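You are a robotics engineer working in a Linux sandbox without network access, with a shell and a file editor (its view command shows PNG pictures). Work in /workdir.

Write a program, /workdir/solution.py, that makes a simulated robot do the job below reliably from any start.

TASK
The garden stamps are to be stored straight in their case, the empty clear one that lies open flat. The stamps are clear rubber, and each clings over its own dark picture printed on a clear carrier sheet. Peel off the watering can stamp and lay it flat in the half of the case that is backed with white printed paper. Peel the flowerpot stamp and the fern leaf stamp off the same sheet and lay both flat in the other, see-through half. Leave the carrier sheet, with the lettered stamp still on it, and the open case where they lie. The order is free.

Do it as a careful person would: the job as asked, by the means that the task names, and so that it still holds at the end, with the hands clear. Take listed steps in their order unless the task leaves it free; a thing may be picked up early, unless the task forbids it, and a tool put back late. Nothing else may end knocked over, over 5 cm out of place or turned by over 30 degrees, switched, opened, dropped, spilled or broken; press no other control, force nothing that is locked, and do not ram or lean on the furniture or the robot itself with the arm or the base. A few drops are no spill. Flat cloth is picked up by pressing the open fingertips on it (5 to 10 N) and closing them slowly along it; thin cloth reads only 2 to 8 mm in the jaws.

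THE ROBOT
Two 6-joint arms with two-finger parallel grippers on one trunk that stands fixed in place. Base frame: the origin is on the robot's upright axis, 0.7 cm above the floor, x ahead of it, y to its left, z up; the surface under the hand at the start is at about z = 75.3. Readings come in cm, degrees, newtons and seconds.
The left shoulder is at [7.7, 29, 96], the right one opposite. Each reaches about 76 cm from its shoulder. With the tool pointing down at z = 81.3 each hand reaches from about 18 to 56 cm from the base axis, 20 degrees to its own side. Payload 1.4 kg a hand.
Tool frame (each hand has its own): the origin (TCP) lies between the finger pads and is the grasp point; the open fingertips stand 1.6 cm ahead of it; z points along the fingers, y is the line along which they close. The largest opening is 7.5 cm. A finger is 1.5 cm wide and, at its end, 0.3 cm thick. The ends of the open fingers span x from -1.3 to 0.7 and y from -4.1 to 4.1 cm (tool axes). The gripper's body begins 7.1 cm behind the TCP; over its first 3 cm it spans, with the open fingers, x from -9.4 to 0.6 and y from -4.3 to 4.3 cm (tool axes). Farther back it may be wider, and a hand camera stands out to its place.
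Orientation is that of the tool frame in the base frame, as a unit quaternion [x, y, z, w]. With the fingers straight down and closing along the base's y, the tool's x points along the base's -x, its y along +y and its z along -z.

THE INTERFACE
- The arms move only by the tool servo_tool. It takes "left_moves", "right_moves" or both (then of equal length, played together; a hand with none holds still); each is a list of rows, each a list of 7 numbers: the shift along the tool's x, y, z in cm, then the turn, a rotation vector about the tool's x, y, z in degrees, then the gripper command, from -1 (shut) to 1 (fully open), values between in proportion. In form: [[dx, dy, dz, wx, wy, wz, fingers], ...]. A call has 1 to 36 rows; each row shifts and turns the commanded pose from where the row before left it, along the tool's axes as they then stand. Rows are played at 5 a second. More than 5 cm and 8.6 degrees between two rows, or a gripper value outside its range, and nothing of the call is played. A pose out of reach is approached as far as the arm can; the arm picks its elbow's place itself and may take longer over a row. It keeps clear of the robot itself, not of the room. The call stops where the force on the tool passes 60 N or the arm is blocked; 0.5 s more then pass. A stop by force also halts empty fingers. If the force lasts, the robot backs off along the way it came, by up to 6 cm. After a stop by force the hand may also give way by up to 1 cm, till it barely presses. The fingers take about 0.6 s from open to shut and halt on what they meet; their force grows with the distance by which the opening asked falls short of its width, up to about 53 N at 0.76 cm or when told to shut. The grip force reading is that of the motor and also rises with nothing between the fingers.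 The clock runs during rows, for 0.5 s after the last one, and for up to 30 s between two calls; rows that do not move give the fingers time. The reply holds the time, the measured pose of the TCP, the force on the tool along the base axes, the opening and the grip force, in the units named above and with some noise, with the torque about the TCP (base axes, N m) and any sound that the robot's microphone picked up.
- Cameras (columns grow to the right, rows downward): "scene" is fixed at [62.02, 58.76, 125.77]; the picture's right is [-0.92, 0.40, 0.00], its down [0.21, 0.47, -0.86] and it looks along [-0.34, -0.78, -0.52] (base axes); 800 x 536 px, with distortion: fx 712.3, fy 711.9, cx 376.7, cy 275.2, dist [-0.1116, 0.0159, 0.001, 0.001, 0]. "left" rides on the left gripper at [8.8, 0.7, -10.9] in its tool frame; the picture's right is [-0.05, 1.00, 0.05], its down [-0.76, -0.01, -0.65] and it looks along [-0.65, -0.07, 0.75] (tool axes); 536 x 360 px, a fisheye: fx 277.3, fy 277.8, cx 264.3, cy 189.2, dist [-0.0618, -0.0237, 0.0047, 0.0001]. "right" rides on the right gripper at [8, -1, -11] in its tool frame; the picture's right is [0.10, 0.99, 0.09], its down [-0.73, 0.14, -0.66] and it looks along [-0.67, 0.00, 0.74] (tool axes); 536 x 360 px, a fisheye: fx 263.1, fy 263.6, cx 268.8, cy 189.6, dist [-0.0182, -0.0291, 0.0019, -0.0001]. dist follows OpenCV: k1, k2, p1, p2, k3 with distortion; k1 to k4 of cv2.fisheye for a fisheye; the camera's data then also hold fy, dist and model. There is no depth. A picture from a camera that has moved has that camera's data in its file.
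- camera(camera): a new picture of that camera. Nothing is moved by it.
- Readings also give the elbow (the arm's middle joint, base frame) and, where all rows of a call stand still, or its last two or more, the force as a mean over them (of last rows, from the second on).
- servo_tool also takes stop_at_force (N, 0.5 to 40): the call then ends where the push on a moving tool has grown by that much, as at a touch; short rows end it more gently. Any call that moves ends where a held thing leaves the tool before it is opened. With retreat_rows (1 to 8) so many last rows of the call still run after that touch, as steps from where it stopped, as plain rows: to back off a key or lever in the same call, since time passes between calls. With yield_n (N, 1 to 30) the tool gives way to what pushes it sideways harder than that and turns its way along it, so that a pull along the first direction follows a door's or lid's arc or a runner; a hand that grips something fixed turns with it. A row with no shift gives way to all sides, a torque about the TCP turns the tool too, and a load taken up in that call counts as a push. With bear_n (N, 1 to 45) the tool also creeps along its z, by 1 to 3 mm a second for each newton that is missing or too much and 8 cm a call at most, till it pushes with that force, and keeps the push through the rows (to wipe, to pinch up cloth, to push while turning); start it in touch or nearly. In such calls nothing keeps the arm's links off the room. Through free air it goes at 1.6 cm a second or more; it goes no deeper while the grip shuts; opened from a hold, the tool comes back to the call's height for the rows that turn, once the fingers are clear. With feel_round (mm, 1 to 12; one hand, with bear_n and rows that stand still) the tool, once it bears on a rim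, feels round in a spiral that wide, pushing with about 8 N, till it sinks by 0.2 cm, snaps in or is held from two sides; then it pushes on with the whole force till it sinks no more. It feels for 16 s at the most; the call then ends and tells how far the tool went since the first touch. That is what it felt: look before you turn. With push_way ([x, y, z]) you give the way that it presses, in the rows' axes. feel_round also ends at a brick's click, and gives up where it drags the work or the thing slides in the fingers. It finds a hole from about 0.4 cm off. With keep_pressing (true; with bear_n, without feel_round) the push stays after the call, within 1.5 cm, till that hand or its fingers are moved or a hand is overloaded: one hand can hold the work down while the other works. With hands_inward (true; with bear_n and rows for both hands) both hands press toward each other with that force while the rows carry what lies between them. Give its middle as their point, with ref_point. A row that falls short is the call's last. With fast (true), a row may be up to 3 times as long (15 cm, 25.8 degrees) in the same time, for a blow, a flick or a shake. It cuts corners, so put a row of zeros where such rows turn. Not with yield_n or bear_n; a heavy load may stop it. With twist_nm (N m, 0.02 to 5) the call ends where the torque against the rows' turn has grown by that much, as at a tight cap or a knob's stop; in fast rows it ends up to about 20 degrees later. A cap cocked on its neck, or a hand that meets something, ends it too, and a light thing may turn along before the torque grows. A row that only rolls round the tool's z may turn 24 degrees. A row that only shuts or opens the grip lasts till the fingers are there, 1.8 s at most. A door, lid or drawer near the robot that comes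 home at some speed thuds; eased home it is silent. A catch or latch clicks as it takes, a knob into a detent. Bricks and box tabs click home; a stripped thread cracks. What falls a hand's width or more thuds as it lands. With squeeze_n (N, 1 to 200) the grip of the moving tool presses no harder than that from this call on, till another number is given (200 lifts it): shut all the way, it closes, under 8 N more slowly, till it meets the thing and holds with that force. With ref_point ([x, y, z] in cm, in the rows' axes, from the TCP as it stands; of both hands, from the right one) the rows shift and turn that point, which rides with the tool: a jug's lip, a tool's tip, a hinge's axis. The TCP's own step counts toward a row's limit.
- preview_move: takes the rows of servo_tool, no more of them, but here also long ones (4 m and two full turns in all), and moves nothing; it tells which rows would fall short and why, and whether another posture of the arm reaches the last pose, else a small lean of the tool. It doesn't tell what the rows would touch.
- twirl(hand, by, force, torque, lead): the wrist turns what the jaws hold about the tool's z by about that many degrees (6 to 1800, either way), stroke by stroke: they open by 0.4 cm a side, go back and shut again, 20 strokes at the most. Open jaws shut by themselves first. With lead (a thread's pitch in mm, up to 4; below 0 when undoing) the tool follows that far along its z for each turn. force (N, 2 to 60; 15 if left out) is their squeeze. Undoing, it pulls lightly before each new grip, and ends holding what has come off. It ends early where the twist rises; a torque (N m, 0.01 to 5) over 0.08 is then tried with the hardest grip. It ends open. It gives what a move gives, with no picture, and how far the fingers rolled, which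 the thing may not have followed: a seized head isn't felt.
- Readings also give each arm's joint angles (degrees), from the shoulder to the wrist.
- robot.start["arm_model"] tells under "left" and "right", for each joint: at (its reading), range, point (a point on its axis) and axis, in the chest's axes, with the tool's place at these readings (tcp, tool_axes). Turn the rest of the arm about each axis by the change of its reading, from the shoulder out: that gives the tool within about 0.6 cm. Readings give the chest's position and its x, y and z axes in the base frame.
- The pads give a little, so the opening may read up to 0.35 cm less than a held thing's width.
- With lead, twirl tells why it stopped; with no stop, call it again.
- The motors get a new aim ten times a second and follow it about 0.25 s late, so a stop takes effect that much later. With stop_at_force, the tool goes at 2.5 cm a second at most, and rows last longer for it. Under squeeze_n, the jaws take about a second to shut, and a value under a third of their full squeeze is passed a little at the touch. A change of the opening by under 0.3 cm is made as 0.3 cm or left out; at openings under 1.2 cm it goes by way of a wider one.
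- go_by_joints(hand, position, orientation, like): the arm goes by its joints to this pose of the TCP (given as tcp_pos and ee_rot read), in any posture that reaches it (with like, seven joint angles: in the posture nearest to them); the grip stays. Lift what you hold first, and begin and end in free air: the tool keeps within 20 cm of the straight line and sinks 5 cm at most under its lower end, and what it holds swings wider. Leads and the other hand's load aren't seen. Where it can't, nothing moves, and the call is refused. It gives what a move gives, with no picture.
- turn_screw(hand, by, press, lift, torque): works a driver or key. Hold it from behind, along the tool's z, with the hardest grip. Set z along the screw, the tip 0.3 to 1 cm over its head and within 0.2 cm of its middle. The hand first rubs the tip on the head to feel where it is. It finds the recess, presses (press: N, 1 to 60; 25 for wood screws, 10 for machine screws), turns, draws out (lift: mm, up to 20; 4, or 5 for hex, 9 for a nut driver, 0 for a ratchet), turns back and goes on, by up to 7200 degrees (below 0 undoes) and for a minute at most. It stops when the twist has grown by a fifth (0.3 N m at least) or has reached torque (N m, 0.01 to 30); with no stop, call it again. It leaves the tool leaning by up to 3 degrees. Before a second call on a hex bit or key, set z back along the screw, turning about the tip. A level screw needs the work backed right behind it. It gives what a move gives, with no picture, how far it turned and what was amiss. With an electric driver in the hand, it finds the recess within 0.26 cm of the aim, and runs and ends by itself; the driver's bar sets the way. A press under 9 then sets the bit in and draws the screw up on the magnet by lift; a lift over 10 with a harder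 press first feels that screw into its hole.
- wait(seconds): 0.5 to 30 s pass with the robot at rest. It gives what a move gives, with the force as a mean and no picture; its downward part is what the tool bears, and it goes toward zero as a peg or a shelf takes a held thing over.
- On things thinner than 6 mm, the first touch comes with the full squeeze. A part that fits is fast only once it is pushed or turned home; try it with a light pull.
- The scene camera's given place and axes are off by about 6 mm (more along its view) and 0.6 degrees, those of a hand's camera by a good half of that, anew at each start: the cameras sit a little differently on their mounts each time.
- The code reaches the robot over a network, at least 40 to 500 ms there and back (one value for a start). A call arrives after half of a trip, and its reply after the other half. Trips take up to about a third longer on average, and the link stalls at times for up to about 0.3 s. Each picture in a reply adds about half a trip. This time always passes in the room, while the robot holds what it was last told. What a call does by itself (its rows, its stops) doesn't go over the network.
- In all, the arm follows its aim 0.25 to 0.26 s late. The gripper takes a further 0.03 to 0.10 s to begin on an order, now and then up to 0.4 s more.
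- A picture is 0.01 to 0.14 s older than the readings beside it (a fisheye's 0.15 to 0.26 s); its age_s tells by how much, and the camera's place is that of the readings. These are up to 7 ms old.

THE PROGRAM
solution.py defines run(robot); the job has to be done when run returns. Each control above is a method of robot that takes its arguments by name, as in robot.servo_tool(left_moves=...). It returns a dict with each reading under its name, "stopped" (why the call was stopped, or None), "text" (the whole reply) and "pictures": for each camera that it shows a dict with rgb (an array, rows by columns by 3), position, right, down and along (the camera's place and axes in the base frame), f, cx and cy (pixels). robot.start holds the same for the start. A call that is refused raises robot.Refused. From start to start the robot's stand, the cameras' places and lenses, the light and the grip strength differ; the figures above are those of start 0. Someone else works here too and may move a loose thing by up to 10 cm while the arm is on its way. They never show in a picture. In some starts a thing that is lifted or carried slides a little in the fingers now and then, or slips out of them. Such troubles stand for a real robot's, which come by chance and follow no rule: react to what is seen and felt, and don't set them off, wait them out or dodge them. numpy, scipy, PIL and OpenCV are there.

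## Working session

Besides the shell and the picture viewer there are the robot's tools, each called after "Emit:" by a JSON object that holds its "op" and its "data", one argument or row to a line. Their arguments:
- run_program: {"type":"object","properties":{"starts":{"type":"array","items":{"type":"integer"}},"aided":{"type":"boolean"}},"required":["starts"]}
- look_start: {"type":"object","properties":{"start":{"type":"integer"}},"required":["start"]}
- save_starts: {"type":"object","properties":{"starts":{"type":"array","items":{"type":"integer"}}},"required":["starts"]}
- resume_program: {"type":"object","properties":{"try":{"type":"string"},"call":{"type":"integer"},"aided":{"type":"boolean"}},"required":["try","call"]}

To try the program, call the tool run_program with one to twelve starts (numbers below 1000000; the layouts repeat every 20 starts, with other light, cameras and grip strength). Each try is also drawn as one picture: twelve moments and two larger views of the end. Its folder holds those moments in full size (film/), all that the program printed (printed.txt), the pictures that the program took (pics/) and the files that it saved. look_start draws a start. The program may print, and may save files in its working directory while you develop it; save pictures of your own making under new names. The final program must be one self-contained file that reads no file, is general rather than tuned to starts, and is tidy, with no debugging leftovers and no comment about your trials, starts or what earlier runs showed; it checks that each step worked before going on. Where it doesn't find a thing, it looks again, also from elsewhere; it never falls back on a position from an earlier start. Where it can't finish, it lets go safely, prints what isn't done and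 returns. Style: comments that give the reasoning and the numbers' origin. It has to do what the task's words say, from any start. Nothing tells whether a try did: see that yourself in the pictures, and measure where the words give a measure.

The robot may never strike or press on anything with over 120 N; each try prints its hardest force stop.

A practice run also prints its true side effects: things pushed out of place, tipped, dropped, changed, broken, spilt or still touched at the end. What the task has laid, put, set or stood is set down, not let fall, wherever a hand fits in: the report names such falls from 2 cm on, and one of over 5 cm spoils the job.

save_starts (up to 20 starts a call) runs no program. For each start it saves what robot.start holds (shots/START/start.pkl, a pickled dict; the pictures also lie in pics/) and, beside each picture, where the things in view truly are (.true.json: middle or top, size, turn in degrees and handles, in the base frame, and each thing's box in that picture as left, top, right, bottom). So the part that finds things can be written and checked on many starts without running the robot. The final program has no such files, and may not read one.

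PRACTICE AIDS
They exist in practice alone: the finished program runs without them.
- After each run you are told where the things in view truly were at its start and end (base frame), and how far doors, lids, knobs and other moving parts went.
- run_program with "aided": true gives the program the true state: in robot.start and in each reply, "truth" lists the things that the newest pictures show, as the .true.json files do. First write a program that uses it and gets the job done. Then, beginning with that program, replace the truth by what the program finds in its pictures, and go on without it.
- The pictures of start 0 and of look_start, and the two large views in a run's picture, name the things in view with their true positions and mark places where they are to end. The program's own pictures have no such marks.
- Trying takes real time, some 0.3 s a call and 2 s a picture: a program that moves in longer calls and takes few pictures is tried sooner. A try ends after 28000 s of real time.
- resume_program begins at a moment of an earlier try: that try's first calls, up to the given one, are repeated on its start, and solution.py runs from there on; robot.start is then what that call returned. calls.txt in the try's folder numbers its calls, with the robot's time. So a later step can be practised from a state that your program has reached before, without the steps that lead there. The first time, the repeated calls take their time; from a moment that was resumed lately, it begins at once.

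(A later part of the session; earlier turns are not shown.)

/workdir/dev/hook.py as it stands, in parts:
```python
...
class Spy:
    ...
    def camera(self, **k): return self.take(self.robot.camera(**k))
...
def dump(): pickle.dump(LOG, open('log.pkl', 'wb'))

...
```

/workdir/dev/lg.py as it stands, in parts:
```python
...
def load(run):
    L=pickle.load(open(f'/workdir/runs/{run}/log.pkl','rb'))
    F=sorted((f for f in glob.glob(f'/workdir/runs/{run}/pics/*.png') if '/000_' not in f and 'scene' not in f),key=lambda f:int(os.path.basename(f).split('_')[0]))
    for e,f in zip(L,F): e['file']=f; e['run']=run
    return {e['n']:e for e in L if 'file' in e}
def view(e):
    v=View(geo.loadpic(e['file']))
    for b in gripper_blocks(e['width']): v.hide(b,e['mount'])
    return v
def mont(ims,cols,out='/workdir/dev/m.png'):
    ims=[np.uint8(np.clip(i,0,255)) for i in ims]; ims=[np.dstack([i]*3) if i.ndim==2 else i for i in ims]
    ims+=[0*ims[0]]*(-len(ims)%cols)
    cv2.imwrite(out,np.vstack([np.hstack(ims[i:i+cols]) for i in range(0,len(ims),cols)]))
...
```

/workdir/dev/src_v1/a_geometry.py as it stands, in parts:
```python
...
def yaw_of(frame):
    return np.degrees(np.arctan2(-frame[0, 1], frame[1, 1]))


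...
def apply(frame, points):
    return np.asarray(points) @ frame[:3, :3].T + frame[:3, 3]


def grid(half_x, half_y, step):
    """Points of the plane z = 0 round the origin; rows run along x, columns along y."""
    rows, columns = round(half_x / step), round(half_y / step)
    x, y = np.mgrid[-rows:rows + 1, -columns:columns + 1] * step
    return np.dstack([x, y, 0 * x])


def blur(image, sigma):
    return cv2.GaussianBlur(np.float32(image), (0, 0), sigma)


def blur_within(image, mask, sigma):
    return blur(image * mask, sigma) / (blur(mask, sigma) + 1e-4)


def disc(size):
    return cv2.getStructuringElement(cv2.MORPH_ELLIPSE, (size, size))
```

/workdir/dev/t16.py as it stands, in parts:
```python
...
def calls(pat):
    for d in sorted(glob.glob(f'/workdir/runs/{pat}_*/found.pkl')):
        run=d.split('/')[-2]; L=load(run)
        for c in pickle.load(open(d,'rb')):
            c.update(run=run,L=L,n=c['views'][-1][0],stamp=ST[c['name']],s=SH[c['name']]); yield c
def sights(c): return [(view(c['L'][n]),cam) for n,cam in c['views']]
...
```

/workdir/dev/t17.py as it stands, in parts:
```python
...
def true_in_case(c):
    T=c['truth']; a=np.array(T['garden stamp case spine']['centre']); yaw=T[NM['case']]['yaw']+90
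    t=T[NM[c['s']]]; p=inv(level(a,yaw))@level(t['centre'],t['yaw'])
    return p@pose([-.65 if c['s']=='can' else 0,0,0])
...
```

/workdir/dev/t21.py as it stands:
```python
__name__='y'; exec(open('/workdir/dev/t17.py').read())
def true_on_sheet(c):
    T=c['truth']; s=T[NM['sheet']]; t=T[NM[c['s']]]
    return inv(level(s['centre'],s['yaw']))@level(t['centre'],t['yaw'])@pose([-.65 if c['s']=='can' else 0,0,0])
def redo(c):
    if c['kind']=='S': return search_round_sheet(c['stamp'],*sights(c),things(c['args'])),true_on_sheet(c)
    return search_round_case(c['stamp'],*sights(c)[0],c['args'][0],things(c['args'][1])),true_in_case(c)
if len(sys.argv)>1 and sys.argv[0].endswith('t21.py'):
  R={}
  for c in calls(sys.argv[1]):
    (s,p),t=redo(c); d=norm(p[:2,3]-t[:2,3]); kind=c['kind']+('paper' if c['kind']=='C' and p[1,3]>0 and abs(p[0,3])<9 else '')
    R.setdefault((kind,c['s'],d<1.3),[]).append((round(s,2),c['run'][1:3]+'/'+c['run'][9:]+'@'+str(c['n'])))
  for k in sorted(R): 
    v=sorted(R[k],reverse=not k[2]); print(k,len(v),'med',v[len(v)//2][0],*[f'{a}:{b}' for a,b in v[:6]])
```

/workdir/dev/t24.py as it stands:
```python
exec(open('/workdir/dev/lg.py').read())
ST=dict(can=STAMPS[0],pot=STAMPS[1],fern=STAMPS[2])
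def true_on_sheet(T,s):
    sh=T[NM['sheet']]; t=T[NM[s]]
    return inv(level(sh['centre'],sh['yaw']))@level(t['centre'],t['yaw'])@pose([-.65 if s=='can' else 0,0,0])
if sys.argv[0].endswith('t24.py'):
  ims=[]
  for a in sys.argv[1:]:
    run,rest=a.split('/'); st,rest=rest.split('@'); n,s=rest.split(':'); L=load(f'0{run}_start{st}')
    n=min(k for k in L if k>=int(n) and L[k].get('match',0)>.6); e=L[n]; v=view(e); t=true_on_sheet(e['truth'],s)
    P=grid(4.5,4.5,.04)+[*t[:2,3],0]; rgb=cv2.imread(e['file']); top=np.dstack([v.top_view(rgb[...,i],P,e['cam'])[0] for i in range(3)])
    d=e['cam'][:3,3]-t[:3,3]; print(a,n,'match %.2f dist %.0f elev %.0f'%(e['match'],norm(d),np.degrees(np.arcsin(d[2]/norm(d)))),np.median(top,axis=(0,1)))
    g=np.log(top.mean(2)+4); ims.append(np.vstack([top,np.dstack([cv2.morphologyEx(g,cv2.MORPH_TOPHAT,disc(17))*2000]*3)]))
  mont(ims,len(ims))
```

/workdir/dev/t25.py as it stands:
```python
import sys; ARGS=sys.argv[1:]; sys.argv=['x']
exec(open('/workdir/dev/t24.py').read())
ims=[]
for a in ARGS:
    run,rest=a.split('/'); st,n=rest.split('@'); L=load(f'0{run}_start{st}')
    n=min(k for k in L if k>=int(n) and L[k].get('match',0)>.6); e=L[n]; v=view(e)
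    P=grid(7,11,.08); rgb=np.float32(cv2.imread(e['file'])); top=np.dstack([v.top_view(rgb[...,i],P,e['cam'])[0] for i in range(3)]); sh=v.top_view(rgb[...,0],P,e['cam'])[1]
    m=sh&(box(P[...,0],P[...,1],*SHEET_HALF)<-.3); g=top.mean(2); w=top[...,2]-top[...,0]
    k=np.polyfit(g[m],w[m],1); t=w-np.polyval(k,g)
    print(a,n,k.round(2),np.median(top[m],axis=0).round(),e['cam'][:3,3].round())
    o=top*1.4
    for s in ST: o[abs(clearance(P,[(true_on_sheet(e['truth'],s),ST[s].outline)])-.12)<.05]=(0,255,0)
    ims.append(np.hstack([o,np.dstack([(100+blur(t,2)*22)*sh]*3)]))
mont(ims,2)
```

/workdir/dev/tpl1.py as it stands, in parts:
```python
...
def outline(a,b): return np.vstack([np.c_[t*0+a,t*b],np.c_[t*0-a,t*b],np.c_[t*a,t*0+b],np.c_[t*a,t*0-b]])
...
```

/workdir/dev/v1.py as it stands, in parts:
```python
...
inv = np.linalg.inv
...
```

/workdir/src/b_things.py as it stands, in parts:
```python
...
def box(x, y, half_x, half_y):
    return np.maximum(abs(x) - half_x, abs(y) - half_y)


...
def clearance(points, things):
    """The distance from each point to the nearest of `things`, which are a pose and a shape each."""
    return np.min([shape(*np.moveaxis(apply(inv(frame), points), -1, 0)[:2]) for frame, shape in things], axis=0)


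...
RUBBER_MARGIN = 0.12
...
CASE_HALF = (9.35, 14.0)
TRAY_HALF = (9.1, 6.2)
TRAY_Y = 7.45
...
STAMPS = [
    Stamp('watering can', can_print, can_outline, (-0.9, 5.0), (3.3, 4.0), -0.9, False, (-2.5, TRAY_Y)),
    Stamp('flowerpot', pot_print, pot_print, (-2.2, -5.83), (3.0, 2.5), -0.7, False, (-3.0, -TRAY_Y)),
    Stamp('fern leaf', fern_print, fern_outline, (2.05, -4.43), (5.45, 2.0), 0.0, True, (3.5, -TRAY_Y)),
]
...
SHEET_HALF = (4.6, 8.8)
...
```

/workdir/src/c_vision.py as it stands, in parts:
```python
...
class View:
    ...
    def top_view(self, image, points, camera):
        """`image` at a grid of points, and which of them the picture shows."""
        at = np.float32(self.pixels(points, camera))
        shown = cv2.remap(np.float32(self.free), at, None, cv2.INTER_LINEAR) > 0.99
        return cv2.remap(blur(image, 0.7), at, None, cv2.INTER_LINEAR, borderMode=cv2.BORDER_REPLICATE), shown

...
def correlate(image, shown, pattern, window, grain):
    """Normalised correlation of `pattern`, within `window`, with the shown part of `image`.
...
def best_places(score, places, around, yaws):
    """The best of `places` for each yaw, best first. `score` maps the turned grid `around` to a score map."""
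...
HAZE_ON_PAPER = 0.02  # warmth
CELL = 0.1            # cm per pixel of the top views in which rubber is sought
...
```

View /workdir/dev/m.png

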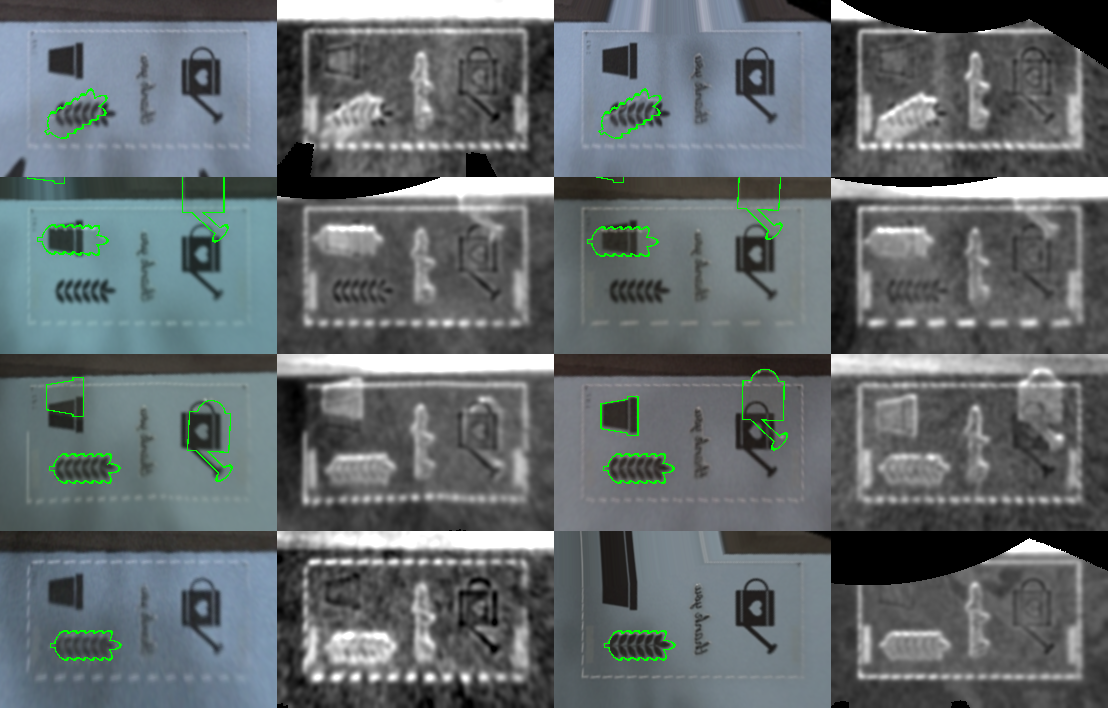

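```bash
cd /workdir; cat > dev/t26.py <<'E'
import sys; ARGS=sys.argv[1:]; sys.argv=['x']
exec(open('/workdir/dev/t21.py').read())
ims=[]
for a in ARGS:
    run,rest=a.split('/'); st,n=rest.split('@')
    for c in calls('0'+run):
        if c['run'][9:]==st and c['n']==int(n):
            v,cam=sights(c)[0]; t=true_in_case(c); P=grid(6,9,.1)+[*t[:2,3],.1]
            rgb=np.float32(cv2.imread(c['L'][c['n']]['file'])); top=np.dstack([v.top_view(rgb[...,i],P,cam)[0] for i in range(3)]); sh=v.top_view(rgb[...,0],P,cam)[1]
            g=blur(top.mean(2),.7); r=g-cv2.morphologyEx(g,cv2.MORPH_OPEN,np.ones((1,71)))
            ln=cv2.morphologyEx(g,cv2.MORPH_TOPHAT,disc(7))
            o=top*1.6; o[abs(clearance(P,[(t,c['stamp'].outline)])-.12)<.05]=(0,255,0)
            print(a,c['s'],t[:2,3].round(1),cam[:3,3].round())
            ims.append(np.hstack([top*1.6,np.dstack([r*12*sh]*3),o]))
mont(ims,2)
E
python3 dev/t26.py 27/7@169 27/7@171 27/7@264 27/7@266 27/5@91 27/5@93 27/5@188 27/5@190 27/1@258 27/1@260 27/1@436 27/9@280
```

```text
27/7@169 can [12.1  6. ] [ 1.  6. 18.]
27/7@171 can [12.1  6. ] [-5.  6. 18.]
27/7@264 pot [ 9.8 -6.1] [ 0. -6. 18.]
27/7@266 pot [ 9.8 -6.1] [-5. -8. 19.]
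27/5@91 can [12.2  5.5] [ 2.  4. 19.]
27/5@93 can [12.2  5.5] [-5.  5. 18.]
27/5@188 pot [ 9.8 -6.3] [ 1. -8. 18.]
27/5@190 pot [ 9.8 -6.3] [-5. -9. 18.]
27/1@258 pot [11.6 -5.7] [-1. -6. 17.]
27/1@260 pot [11.6 -5.7] [-6. -7. 17.]
27/1@436 fern [ 9.1 -5.3] [ 3. -7. 16.]
27/9@280 pot [ 7.3 -5.6] [-3. -5. 16.]
```

View /workdir/dev/m.png

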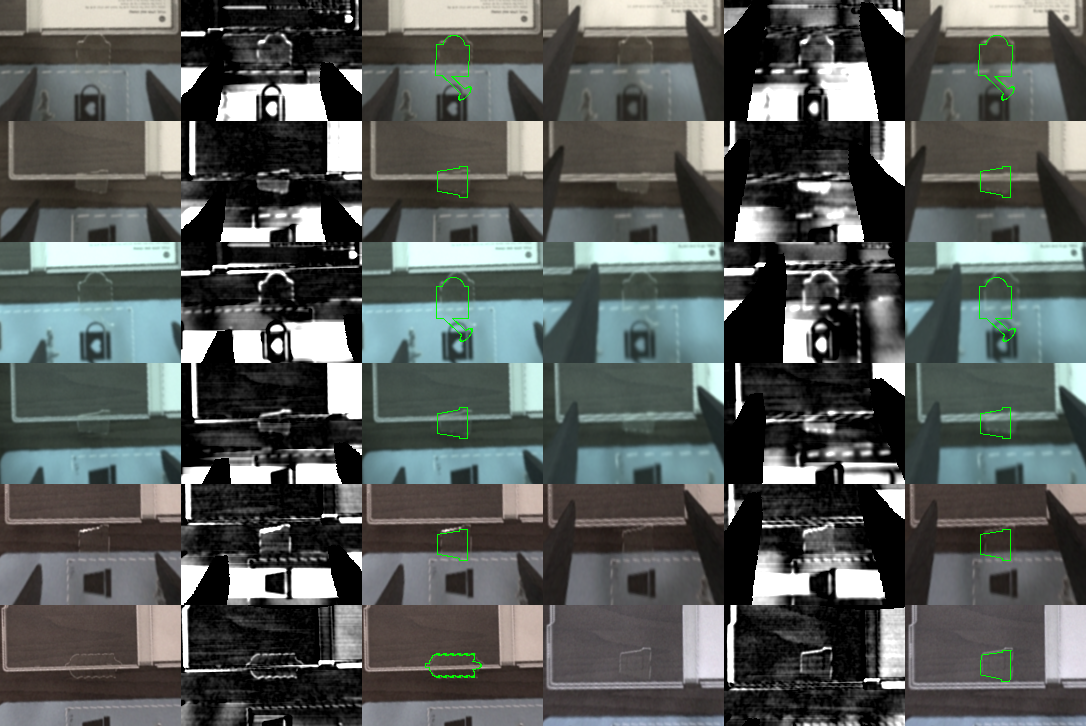

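```bash
cd /workdir && cat > dev/t27.py <<'E'
# cache of top views for all logged searches
import sys; ARGS=sys.argv[1:]; sys.argv=['x']
exec(open('/workdir/dev/t21.py').read())
out=[]
for c in calls(ARGS[0]):
    v,cam=sights(c)[-1]; th=c['args'] if c['kind']=='S' else c['args'][1]
    sheet,case=th[0][0],th[1][0]; T=c['truth']
    tr=lambda s: (true_on_sheet if c['kind']=='S' else true_in_case)(dict(c,s=s))
    F=inv(case); F[2,3]=0
    centre=apply(F,[*(c['stamp'].home if c['kind']=='S' else c['args'][0]),0])[:2]
    e=c['L'][c['n']]
    out.append(dict(id=c['run'][1:3]+'/'+c['run'][9:]+'@'+str(c['n']),kind=c['kind'],s=c['s'],e={k:e[k] for k in('file','width','mount')},cam=F@cam,sheet=F@sheet,centre=centre,true={s:F@tr(s) for s in('can','pot','fern')}))
pickle.dump(out,open('dev/cases.pkl','wb')); print(len(out))
E
python3 dev/t27.py "02[1267]"
cat > dev/det.py <<'E'
def sheet_border(x, y): return np.maximum(box(x, y, *SHEET_HALF), -box(x, y, SHEET_HALF[0], SHEET_HALF[1] - 0.7)) + 0.2
PAR=dict(cover=.25,ring=.6,gm=.06,gl=.008,clr=.45)
def steps(image, mask):
    return blur_within(image, mask, 2) - blur_within(image, mask, 8)
def clues(view, camera, places, sheet, others):
    top, shown = view.top_view(view.log, places, camera)
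    grey, tint = np.exp(top), view.top_view(view.tint, places, camera)[0]
    shown &= (camera[2, 3] > 0.3 * norm(camera[:3, 3] - places, axis=2)) & (clearance(places, others) > PAR['clr'])
    tray = box(places[..., 0], places[..., 1] - TRAY_Y, *TRAY_HALF)
    on_sheet = clearance(places, [(sheet, lambda x, y: box(x, y, *SHEET_HALF))]) < 0
    P = apply(sheet, grid(4.2, 7.8, 0.1))
    (g, ok), (t, _) = (view.top_view(im, P, camera) for im in (view.grey, view.tint))
    g, t = g[ok], t[ok]
    if len(g) > 500:
        keep = g > 0
        for _ in range(4):
            k = np.polyfit(g[keep], t[keep], 1); keep = t - np.polyval(k, g) < 1
        excess = tint - np.polyval(k, view.top_view(view.grey, places, camera)[0])
        mat = on_sheet | (abs(blur(top, 1) - np.log(np.median(g))) < 0.3) & (blur(excess, 2) < 0.1 * np.median(g))
        mat = cv2.morphologyEx(np.uint8(mat), cv2.MORPH_OPEN, disc(21))
        excess /= 0.04 * np.median(g)
    else: excess, mat = 0 * top, np.uint8(on_sheet)
    desk = shown & (tray > 0) & (cv2.dilate(mat, disc(7)) == 0)
    mat = shown & (cv2.erode(mat, disc(7)) > 0)
    fine = blur(top, 0.7)
    if PAR.get('rows'):
        rows = np.ma.median(np.ma.array(fine, mask=~desk), axis=1).filled(0)[:, None]
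        r = np.clip(fine - rows, -.2, .25); lines = blur_within(r, desk, .7) - blur_within(r, desk, PAR['rows'])
    else:
        lines = blur(np.minimum(cv2.morphologyEx(top, cv2.MORPH_TOPHAT, disc(7)), 0.15), 1)
        long_lines = np.maximum(*(cv2.morphologyEx(cv2.dilate(lines, disc(PAR.get('dil',5))), cv2.MORPH_OPEN, np.ones(size)) for size in ((71, 1), (1, 71))))
        lines = np.maximum(lines - long_lines, 0)
    paper = shown & (tray < -0.7)
    return (lines, desk), (steps(excess, mat), mat), (steps(view.top_view(view.warmth, places, camera)[0] / HAZE_ON_PAPER, paper), paper)
def search_stamp(stamp, view, camera, centre, sheet, others):
    places = grid(9, 9, CELL) + [*centre, 0.15]
    C = clues(view, camera, places, sheet, others)
    toward_camera = camera[:2, 3] - centre
    M = []
    def score(points):
        edge = stamp.outline(points[..., 0], points[..., 1]) - RUBBER_MARGIN; one = np.ones(edge.shape)
        facing = np.dstack(np.gradient(edge, CELL)) @ toward_camera / norm(toward_camera)
        shine = np.exp(-(edge / 0.16) ** 2) * np.clip(0.5 + 1.5 * facing, 0, 1)
        a = shine
        if PAR.get('rows'): a = shine + PAR['cover'] * (edge < 0); a = a - blur(a, PAR['rows'])
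        T = a, steps((edge < 0) + PAR['ring'] * shine, one), steps(edge < 0, one)
        m = [correlate(*c, t, edge < 0.8, g) if c[1].any() else 0 * c[0] for c, t, g in zip(C, T, (PAR['gl'], PAR['gm'], 0.06))]
        M.append(norm(np.maximum(m, 0), axis=0)); return M[-1]
    return best_places(score, places, grid(4.8, 4.8, CELL), range(0, 360, 10))[0], places, np.max(M, axis=0), C
E
cat > dev/t28.py <<'E'
import sys; ARGS=sys.argv[1:]
exec(open('/workdir/dev/lg.py').read()); exec(open('/workdir/dev/det.py').read()); cv2.setNumThreads(1)
ST=dict(can=STAMPS[0],pot=STAMPS[1],fern=STAMPS[2]); CASES=pickle.load(open('dev/cases.pkl','rb'))
def do(c):
    v=view(c['e']); rgb=np.float32(cv2.imread(c['e']['file'])); v.tint=rgb[...,2]-rgb[...,0]
    others=[(c['sheet'],lettering),(c['sheet'],sheet_border),(np.eye(4),case_walls)]+[(c['true'][s],ST[s].outline) for s in ST if s!=c['s']]
    return (v,rgb)+search_stamp(ST[c['s']],v,c['cam'],c['centre'],c['sheet'],others)
def zone(c):
    p=c['true'][c['s']][:3,3]; q=apply(inv(c['sheet']),p)
    return 'home' if norm(q[:2]-ST[c['s']].home)<.3 else 'sheet' if q[0]>-4.2 else 'gap' if p[0]>8 else 'paper' if p[1]>0 else 'tray'
def one(c):
    v,rgb,(s,p),P,M,C=do(c); t=c['true'][c['s']]; d=norm(P[...,:2]-t[:2,3],axis=2)
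    inview=norm(c['centre']-t[:2,3])<5.5 and v.top_view(v.log,t[None,None,:3,3]*[1,1,0],c['cam'])[1].all()
    return c['id'],zone(c),c['s'],M[d<1].max() if inview else None,M[d>3].max(),norm(p[:2,3]-t[:2,3]),(yaw_of(p)-yaw_of(t)+180)%360-180
if '@' in ARGS[-1]:
    ims=[]
    for a in ARGS:
        if '=' in a: PAR.update(eval(f'dict({a})')); continue
        c=next(c for c in CASES if c['id']==a); v,rgb,(s,p),P,M,C=do(c); print(one(c))
        t=np.dstack([v.top_view(rgb[...,i],P,c['cam'])[0] for i in range(3)])*1.5; o=t.copy()
        for q,col in ((c['true'][c['s']],(0,255,0)),(p,(0,0,255))): o[abs(clearance(P,[(q,ST[c['s']].outline)])-.12)<.06]=col
        k=C[0][1][...,None]*(60+C[0][0]*2000)[...,None]*[.7,1,1]+C[1][1][...,None]*(110+C[1][0]*200)[...,None]*[1,1,.7]+C[2][1][...,None]*(110+C[2][0]*200)[...,None]
        ims.append(np.hstack([k,o]))
    mont(ims,3)
else:
  from multiprocessing import Pool
  seen={}; use=[]
  for c in CASES:
    k=(c['id'].split('@')[0],c['s'],c['kind'],zone(c)); seen[k]=seen.get(k,0)+1
    if seen[k]<=(6 if zone(c)=='gap' else 3): use.append(c)
  for a in ARGS:
    keep=dict(PAR); PAR.update(eval(f'dict({a})')); print('==',a,len(use))
    with Pool(2) as pool: R=pool.map(one,use)
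    for z in ('home','sheet','gap','tray','paper'):
        v=sorted((round(float(r[3]),2),r[0]+r[2][0]) for r in R if r[1]==z and r[3] is not None); print(z,len(v),'med',v[len(v)//2][0],*[f'{a}:{b}' for a,b in v[:9 if z=='gap' else 3]])
    print('false',*[f'{a}:{b}' for a,b in sorted(((round(float(r[4]),2),r[0]+r[2][0]) for r in R),reverse=True)[:7]])
    PAR.clear(); PAR.update(keep)
E
time python3 dev/t28.py rows=0 rows=5
```

```text
205
== rows=0 162
home 13 med 0.62 0.49:21/3@84f 0.56:22/24@240f 0.57:22/38@167f
sheet 11 med 0.74 0.57:27/9@112c 0.59:27/0@153p 0.71:27/1@91c
gap 9 med 0.51 0.31:27/1@436f 0.35:27/5@188p 0.36:27/7@264p 0.37:27/1@438f 0.51:27/7@167c 0.59:27/7@169c 0.61:27/1@258p 0.62:27/5@91c 0.7:27/1@256p
tray 43 med 0.76 0.61:27/1@507f 0.64:22/21@72f 0.67:26/35@159p
paper 23 med 0.71 0.64:22/27@182c 0.66:26/22@86c 0.67:22/20@186c
false 0.59:21/3@203p 0.58:27/9@278p 0.54:27/1@262p 0.53:27/5@186p 0.53:22/48@96f 0.52:27/1@333p 0.51:27/1@252p
== rows=5 162
home 13 med 0.62 0.49:21/3@84f 0.56:22/24@240f 0.57:22/38@167f
sheet 11 med 0.74 0.57:27/9@112c 0.59:27/0@153p 0.71:27/7@392f
gap 9 med 0.47 0.26:27/7@264p 0.32:27/1@438f 0.34:27/1@436f 0.39:27/5@188p 0.47:27/1@258p 0.52:27/7@167c 0.55:27/7@169c 0.61:27/5@91c 0.68:27/1@256p
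tray 43 med 0.66 0.39:22/20@65f 0.47:27/1@507f 0.57:22/34@67f
paper 23 med 0.71 0.64:22/27@182c 0.66:26/22@86c 0.67:22/20@186c
false 0.62:27/0@145p 0.61:27/0@153p 0.6:26/24@248p 0.59:27/0@236p 0.58:27/7@256p 0.58:27/5@184p 0.56:27/7@262p
real	1m51.955s
user	3m35.728s
sys	0m0.276s
```

```bash
cd /workdir && python3 dev/t28.py 21/3@84 27/9@112 27/0@153 21/3@203 27/9@278 27/1@262 27/5@186 22/48@96 27/1@436 27/5@188 27/7@169 27/1@507 | sed 's/np.float..//g; s/\(\.[0-9][0-9]\)[0-9]*/\1/g'
```

```text
('21/3@84', 'home', 'fern', (0.49), (0.35), (0.27), (177.21))
('27/9@112', 'sheet', 'can', (0.56), (0.43), (0.29), (-0.80))
('27/0@153', 'sheet', 'pot', (0.58), (0.49), (1.34), (9.77))
('21/3@203', 'tray', 'pot', (0.75), (0.58), (0.33), (1.0))
('27/9@278', 'gap', 'pot', None, (0.57), (4.56), (91.34))
('27/1@262', 'gap', 'pot', None, (0.53), (21.13), (101.0))
('27/5@186', 'gap', 'pot', None, (0.53), (6.05), (-11.13))
('22/48@96', 'tray', 'fern', (0.75), (0.53), (0.09), (2.0))
('27/1@436', 'gap', 'fern', (0.30), (0.45), (2.30), (-180.0))
('27/5@188', 'gap', 'pot', (0.34), (0.40), (1.66), (-101.0))
('27/7@169', 'gap', 'can', (0.59), (0.36), (0.34), (2.0))
('27/1@507', 'tray', 'fern', (0.60), (0.35), (0.22), (1.0))
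```

View /workdir/dev/m.png

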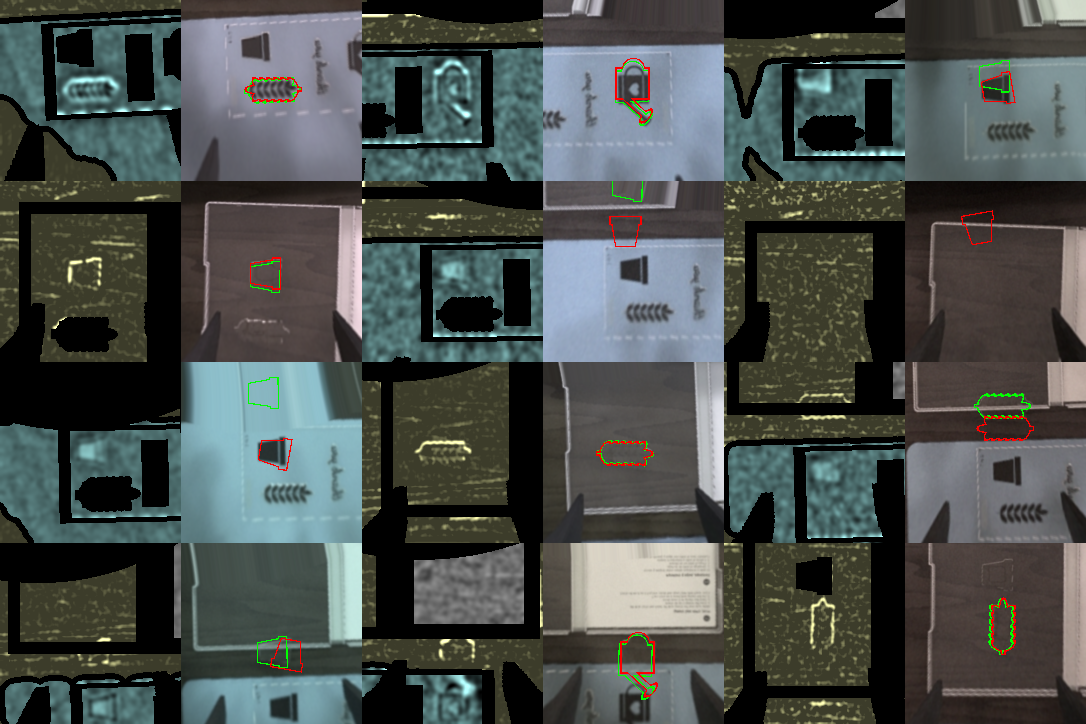

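```bash
cd /workdir && cat > dev/det.py <<'E'
def sheet_border(x, y): return np.maximum(box(x, y, *SHEET_HALF), -box(x, y, SHEET_HALF[0], SHEET_HALF[1] - 0.7)) + 0.1
PAR=dict(ring=.6,gm=.1,gl=.008,clr=.45,wh=0,ws=8,rim=0,side=.5,wide=8)
_cw=case_walls
def case_walls(x,y): return np.minimum(abs(box(x, y, *CASE_HALF)) - 0.15+PAR['rim'], box(x, y, CASE_HALF[0], 1.4))
def steps(image, mask, wide=8):
    return blur_within(image, mask, 2) - blur_within(image, mask, wide)
def by(im): return cv2.GaussianBlur(np.float32(im), (0, 1), PAR['ws'])
def across(im, m): return im - PAR['wh'] * by(im * m) / (by(m) + 1e-4)
def clues(view, camera, places, sheet, others):
    top, shown = view.top_view(view.log, places, camera)
    shown &= (camera[2, 3] > 0.3 * norm(camera[:3, 3] - places, axis=2)) & (clearance(places, others) > PAR['clr'])
    tray = box(places[..., 0], places[..., 1] - TRAY_Y, *TRAY_HALF)
    on_sheet = clearance(places, [(sheet, lambda x, y: box(x, y, *SHEET_HALF))]) < 0
    P = apply(sheet, grid(4.2, 7.8, 0.1))
    terms = np.dstack([view.grey, blur(view.grey, 2), np.ones_like(view.grey), view.tint])
    S, ok = view.top_view(terms, P, camera); S = S[ok]
    if len(S) > 500:
        keep = S[:, 0] > 0; level_ = np.median(S[:, 0])
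        for _ in range(4):
            k = np.r_[-np.linalg.lstsq(S[keep, :3], S[keep, 3], rcond=None)[0], 1] / (0.04 * level_); keep = S @ k < .3
        excess = view.top_view(terms @ k, places, camera)[0]
        mat = on_sheet | (abs(blur(top, 1) - np.log(level_)) < 0.3) & (blur(excess, 2) < 2.5)
        mat = cv2.morphologyEx(np.uint8(mat), cv2.MORPH_OPEN, disc(21))
    else: excess, mat = 0 * top, np.uint8(on_sheet)
    desk = shown & (tray > 0) & (cv2.dilate(mat, disc(7)) == 0)
    mat = shown & (cv2.erode(mat, disc(7)) > 0)
    lines = blur(np.minimum(cv2.morphologyEx(top, cv2.MORPH_TOPHAT, disc(7)), 0.15), 1)
    long_lines = np.maximum(*(cv2.morphologyEx(cv2.dilate(lines, disc(PAR.get('dil',5))), cv2.MORPH_OPEN, np.ones(size)) for size in ((71, 1), (1, 71))))
    lines = across(np.maximum(lines - long_lines, 0), desk)
    paper = shown & (tray < -0.7)
    return (lines, desk), (steps(excess, mat, PAR['wide']), mat), (steps(view.top_view(view.warmth, places, camera)[0] / HAZE_ON_PAPER, paper), paper)
def search_stamp(stamp, view, camera, centre, sheet, others):
    places = grid(9, 9, CELL) + [*centre, 0.15]
    C = clues(view, camera, places, sheet, others)
    toward_camera = camera[:2, 3] - centre
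    M = []
    def score(points):
        edge = stamp.outline(points[..., 0], points[..., 1]) - RUBBER_MARGIN; one = np.ones(edge.shape)
        facing = np.dstack(np.gradient(edge, CELL)) @ toward_camera / norm(toward_camera)
        shine = np.exp(-(edge / 0.16) ** 2) * np.clip(PAR['side'] + 1.5 * facing, PAR.get('back',0), 1)
        T = across(shine, one), steps((edge < 0) + PAR['ring'] * shine, one, PAR['wide']), steps(edge < 0, one)
        m = [correlate(*c, t, edge < 0.8, g) if c[1].any() else 0 * c[0] for c, t, g in zip(C, T, (PAR['gl'], PAR['gm'], 0.06))]
        M.append(norm(np.maximum(m, 0), axis=0)); return M[-1]
    return best_places(score, places, grid(4.8, 4.8, CELL), range(0, 360, 10))[0], places, np.max(M, axis=0), C
E
time python3 dev/t28.py wh=0 wh=.7,side=.7 wh=.7,side=.7,rim=.4,wide=15,gl=.005 wh=1,ws=12,side=.8,back=.2,rim=.7,ring=1
```

```text
== wh=0 162
home 13 med 0.66 0.46:21/3@84f 0.61:22/24@240f 0.61:22/38@72f
sheet 11 med 0.71 0.47:27/9@112c 0.53:27/0@153p 0.67:27/1@91c
gap 9 med 0.42 0.31:27/1@436f 0.35:27/5@188p 0.36:27/7@264p 0.37:27/1@438f 0.42:27/7@167c 0.55:27/5@91c 0.56:27/7@169c 0.61:27/1@258p 0.69:27/1@256p
tray 43 med 0.76 0.61:27/1@507f 0.64:22/21@72f 0.67:26/35@159p
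paper 23 med 0.71 0.64:22/27@182c 0.66:26/22@86c 0.67:22/20@186c
false 0.59:21/3@203p 0.57:27/9@278p 0.54:27/1@262p 0.53:22/48@96f 0.52:27/1@333p 0.51:27/1@252p 0.5:27/0@153p
== wh=.7,side=.7 162
home 13 med 0.67 0.47:21/3@84f 0.61:22/24@240f 0.62:22/38@121f
sheet 11 med 0.71 0.48:27/9@112c 0.53:27/0@153p 0.65:27/1@91c
gap 9 med 0.43 0.24:27/1@436f 0.27:27/5@188p 0.3:27/7@264p 0.33:27/1@438f 0.43:27/7@167c 0.53:27/1@258p 0.57:27/5@91c 0.57:27/7@169c 0.67:27/1@256p
tray 43 med 0.62 0.5:22/20@65f 0.5:22/21@72f 0.5:26/35@159p
paper 23 med 0.71 0.64:22/27@182c 0.66:26/22@86c 0.67:22/20@186c
false 0.49:21/5@118p 0.48:27/1@87c 0.46:27/9@184c 0.46:22/34@125p 0.45:27/9@104c 0.45:27/1@89c 0.45:22/35@198c
== wh=.7,side=.7,rim=.4,wide=15,gl=.005 162
home 13 med 0.65 0.43:21/3@84f 0.58:22/24@240f 0.58:27/7@74c
sheet 11 med 0.79 0.35:27/9@112c 0.65:27/1@91c 0.69:27/0@153p
gap 9 med 0.45 0.3:27/1@436f 0.32:27/5@188p 0.34:27/7@264p 0.37:27/1@438f 0.45:27/7@167c 0.61:27/1@258p 0.62:27/7@169c 0.65:27/5@91c 0.71:27/1@256p
tray 43 med 0.66 0.52:26/35@159p 0.54:22/21@72f 0.54:22/29@69f
paper 23 med 0.71 0.64:22/27@182c 0.66:26/22@86c 0.67:22/20@186c
false 0.6:22/45@125p 0.59:27/7@262p 0.58:27/9@366f 0.58:27/7@392f 0.56:27/5@180p 0.55:22/38@72f 0.53:27/9@957f
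== wh=1,ws=12,side=.8,back=.2,rim=.7,ring=1 162
home 13 med 0.71 0.55:21/3@84f 0.66:22/24@240f 0.69:22/38@121f
sheet 11 med 0.71 0.52:27/0@153p 0.53:27/9@112c 0.64:27/1@91c
gap 9 med 0.44 0.27:27/1@436f 0.31:27/5@188p 0.32:27/7@264p 0.37:27/1@438f 0.44:27/7@167c 0.58:27/1@258p 0.62:27/7@169c 0.69:27/1@256p 0.69:27/5@91c
tray 43 med 0.61 0.47:22/20@65f 0.48:22/21@72f 0.49:22/29@69f
paper 23 med 0.71 0.64:22/27@182c 0.66:26/22@86c 0.67:22/20@186c
false 0.54:27/5@192p 0.54:27/5@180p 0.54:22/45@125p 0.48:27/1@87c 0.48:22/27@122p 0.46:27/9@184c 0.46:22/38@433p
real	3m51.079s
user	7m24.214s
sys	0m0.477s
```

```bash
cd /workdir; grep -v "^[A-Z# ]" runs/027_start9/say.txt | awk '($1>=327 && $1<=346) || ($1>=724 && $1<=737) || ($1>=928 && $1<=938)' | cut -d' ' -f1,3-13 | cut -c1-130
```

```text
327 stand_on 61.57,2.77,76.05 a2.7,33.4,0.3 e2.6,-1.3,3.7 F-9,7,6 w6.59,0 fern(2.0,-4.4) y0 t0 z0.1-0.3 sh0.1,0.2,0.0
328 pinch 61.56,2.75,76.07 a2.7,33.4,0.4 e2.6,-1.4,3.7 F-6,2,6 w6.03,1 fern(2.0,-4.4) y0 t0 z0.1-0.3 sh0.1,0.2,0.0
329 pinch 61.53,2.65,76.10 a2.7,33.4,0.4 e2.5,-1.5,3.7 F9,-6,7 w5.77,2 fern(2.0,-4.4) y0 t0 z0.1-0.3 sh0.1,0.2,0.0
330 pinch 61.53,2.66,76.08 a2.7,33.4,0.4 e2.5,-1.4,3.7 F6,-2,7 w5.51,11 fern(2.1,-4.4) y0 t0 z0.0-0.4 sh0.0,0.1,0.0
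331 pinch 61.53,2.66,76.07 a2.7,33.4,0.4 e2.5,-1.4,3.7 F5,-3,7 w5.51,11 fern(2.1,-4.4) y0 t0 z0.0-0.4 sh0.0,0.1,0.0
332 pinch 61.53,2.66,76.07 a2.7,33.4,0.4 e2.5,-1.4,3.7 F6,-3,8 w5.51,11 fern(2.1,-4.4) y0 t0 z0.0-0.4 sh0.0,0.1,0.0
333 work_loose 61.56,2.67,76.11 a2.7,33.2,0.8 e3.2,-1.9,4.2 F-5,4,7 w5.51,10 fern(2.1,-4.4) y0 t0 z0.0-0.4 sh0.0,0.1,0.0
334 work_loose 61.55,2.71,76.11 a2.7,33.3,1.3 e3.3,-2.2,4.3 F-8,5,7 w5.51,10 fern(2.1,-4.4) y0 t0 z0.0-0.4 sh0.0,0.1,0.0
335 work_loose 61.61,2.72,76.19 a2.7,33.6,1.8 e3.5,-2.6,4.5 F1,0,6 w5.51,10 fern(2.1,-4.4) y0 t0 z0.0-0.5 sh0.0,0.1,0.0
336 work_loose 61.49,2.94,76.21 a2.4,33.3,2.9 e3.5,-2.7,4.6 F-1,1,7 w4.77,1 fern(2.1,-4.7) y7 t24 z-0.2-1.7 sh0.0,0.3,0.0
337 work_loose 61.90,2.76,76.68 a3.3,34.4,2.0 e0.0,0.0,0.0 F0,0,1 w4.77,0 fern(2.5,-4.9) y9 t18 z-0.1-1.4 sh0.1,0.3,0.0
338 work_loose 61.18,2.64,76.03 a2.7,32.9,0.3 e2.5,-1.3,3.9 F-3,1,8 w4.74,0 fern(2.2,-4.9) y23 t1 z0.0-0.4 sh0.0,0.3,0.0
339 pinch 61.18,2.61,76.06 a2.7,32.9,0.3 e2.5,-1.3,4.0 F5,-4,7 w4.48,1 fern(2.2,-4.9) y24 t1 z0.0-0.3 sh0.0,0.3,0.0
340 pinch 61.14,2.61,76.06 a2.4,32.8,0.3 e2.5,-1.3,4.0 F4,-3,8 w4.0,1 fern(2.2,-5.0) y26 t0 z0.0-0.3 sh0.1,0.2,0.1
341 pinch 61.00,2.69,76.03 a2.4,32.5,0.3 e2.3,-1.2,3.9 F-5,3,6 w3.74,2 fern(2.2,-5.0) y28 t1 z0.0-0.4 sh0.1,0.2,0.1
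342 pinch 60.96,2.62,76.03 a2.3,32.5,0.4 e2.3,-1.3,3.9 F-3,1,7 w3.51,4 fern(2.2,-5.1) y30 t1 z0.0-0.4 sh0.1,0.2,0.1
343 lift_off 60.94,2.60,76.28 a2.3,32.7,0.4 e-0.0,-0.0,0.2 F-4,2,2 w3.44,0 fern(2.2,-5.1) y31 t0 z0.0-0.4 sh0.1,0.2,0.0
344 lift_off 60.68,2.68,76.39 a2.1,32.0,0.6 e-0.3,0.1,-0.0 F-4,3,-0 w3.44,0 fern(2.2,-5.1) y31 t0 z0.0-0.4 sh0.1,0.2,0.0
345 lift_off 60.62,2.75,76.36 a2.0,31.7,0.6 e-0.3,0.1,-0.5 F5,-4,-0 w3.44,0 fern(2.2,-5.1) y31 t0 z0.0-0.4 sh0.1,0.2,0.0
346 lift_off 60.54,2.73,76.34 a2.2,31.6,0.7 e-0.4,0.1,-0.9 F-6,4,-0 w3.44,0 fern(2.2,-5.1) y31 t0 z0.0-0.4 sh0.1,0.2,0.0
724 touch_down 62.53,5.73,76.45 a0.9,30.0,-0.1 e-1.0,-0.7,-0.1 F1,-1,2 w6.99,0 fern(2.0,-5.2) y34 t1 z0.0-0.3 sh0.3,3.0,0.1
726 stand_on 62.07,5.51,76.15 a0.5,29.8,0.1 e2.3,-1.3,3.5 F4,-3,6 w6.99,0 fern(2.0,-5.2) y34 t1 z0.0-0.3 sh0.3,3.0,0.1
727 pinch 62.06,5.53,76.14 a0.5,29.6,0.2 e2.3,-1.3,3.5 F1,-0,5 w6.73,1 fern(2.0,-5.2) y34 t1 z0.0-0.3 sh0.3,3.0,0.1
728 pinch 62.04,5.52,76.14 a0.5,29.6,0.2 e2.3,-1.3,3.5 F2,-2,6 w6.44,1 fern(2.0,-5.2) y34 t1 z0.0-0.3 sh0.3,3.0,0.1
729 pinch 62.02,5.55,76.16 a0.6,29.5,0.2 e2.3,-1.3,3.5 F-1,0,5 w6.14,1 fern(2.0,-5.2) y34 t1 z0.0-0.3 sh0.3,3.0,0.1
730 pinch 62.03,5.60,76.14 a0.5,29.5,0.2 e2.3,-1.2,3.5 F-3,1,6 w5.88,1 fern(2.0,-5.2) y34 t1 z0.0-0.3 sh0.3,3.0,0.1
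731 pinch 61.93,5.51,76.15 a0.4,29.4,0.1 e2.2,-1.3,3.5 F-2,2,5 w5.29,1 fern(2.0,-5.2) y34 t1 z0.0-0.3 sh0.3,3.0,0.1
732 pinch 61.91,5.46,76.13 a0.3,29.4,-0.0 e2.2,-1.4,3.5 F3,-2,6 w5.03,2 fern(2.0,-5.1) y34 t1 z0.0-0.3 sh0.3,3.0,0.1
733 pinch 61.89,5.42,76.14 a0.4,29.4,-0.1 e2.2,-1.4,3.5 F3,-0,5 w4.77,2 fern(2.0,-5.1) y33 t1 z0.0-0.3 sh0.3,3.1,0.1
734 take_hold 61.77,5.34,76.14 a0.3,29.0,0.1 e2.0,-1.5,3.5 F-6,3,6 w6.96,0 fern(2.0,-5.2) y34 t1 z0.0-0.3 sh0.1,4.1,0.1
735 lift_off 61.48,5.19,76.33 a0.1,29.1,0.2 e-0.3,-0.1,0.2 F10,-6,1 w6.99,0 fern(2.0,-5.2) y34 t1 z0.0-0.3 sh0.1,4.1,0.1
736 lift_off 61.49,5.23,76.35 a0.1,29.1,0.2 e-0.3,-0.1,-0.2 F-1,2,2 w6.96,0 fern(2.0,-5.2) y34 t1 z0.0-0.3 sh0.1,4.1,0.1
737 lift_off 61.52,5.23,76.39 a0.1,29.1,0.2 e-0.2,-0.1,-0.5 F-1,1,-1 w6.96,0 fern(2.0,-5.2) y34 t1 z0.0-0.3 sh0.1,4.1,0.1
928 pinch 61.18,8.26,75.97 a-5.5,24.9,-0.1 e2.0,-1.0,3.1 F10,-4,6 w5.37,3 fern(2.0,-5.2) y34 t1 z0.0-0.4 sh0.2,5.8,0.1
929 pinch 61.12,8.12,75.97 a-5.6,24.9,-0.2 e2.0,-1.2,3.1 F3,-2,7 w5.11,0 fern(2.0,-5.2) y34 t1 z0.1-0.4 sh0.2,5.8,0.1
930 pinch 61.11,8.08,75.98 a-5.7,25.0,-0.3 e2.0,-1.2,3.2 F4,-1,7 w4.66,0 fern(2.0,-5.2) y34 t1 z0.0-0.4 sh0.2,5.8,0.1
931 pinch 61.05,7.95,76.00 a-5.7,24.9,-0.5 e1.9,-1.3,3.2 F-3,1,6 w4.37,0 fern(2.0,-5.1) y34 t1 z0.1-0.4 sh0.2,5.8,0.1
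932 pinch 61.06,7.96,76.01 a-5.7,24.9,-0.6 e1.9,-1.3,3.2 F-4,2,5 w4.07,0 fern(2.1,-5.1) y34 t1 z0.1-0.4 sh0.2,5.8,0.1
933 pinch 61.05,7.94,76.05 a-5.9,25.0,-0.6 e1.9,-1.4,3.2 F-5,2,6 w3.81,2 fern(2.1,-5.1) y34 t1 z0.0-0.4 sh0.2,5.7,0.1
934 pinch 61.00,8.03,76.10 a-6.0,24.7,-0.6 e1.9,-1.3,3.3 F0,-0,6 w3.48,2 fern(2.0,-5.3) y35 t7 z0.0-0.7 sh0.3,5.7,0.1
935 work_loose 60.90,7.86,76.03 a-6.0,24.7,-0.6 e2.3,-1.4,3.5 F1,0,6 w3.44,1 fern(2.0,-5.3) y35 t8 z0.0-0.7 sh0.3,5.7,0.1
936 lift_off 60.87,7.87,76.28 a-6.0,24.7,-0.6 e-0.0,0.0,0.3 F-10,5,1 w3.4,0 fern(2.0,-5.3) y36 t1 z0.1-0.4 sh0.3,5.7,0.1
937 lift_off 60.69,7.93,76.43 a-6.1,24.3,-0.5 e-0.2,0.1,-0.0 F-9,5,1 w3.4,0 fern(2.0,-5.3) y36 t1 z0.1-0.4 sh0.3,5.7,0.1
938 lift_off 60.55,7.97,76.48 a-6.0,24.0,-0.4 e-0.4,0.1,-0.4 F-6,3,0 w3.4,0 fern(2.0,-5.3) y36 t1 z0.1-0.4 sh0.3,5.7,0.1
```

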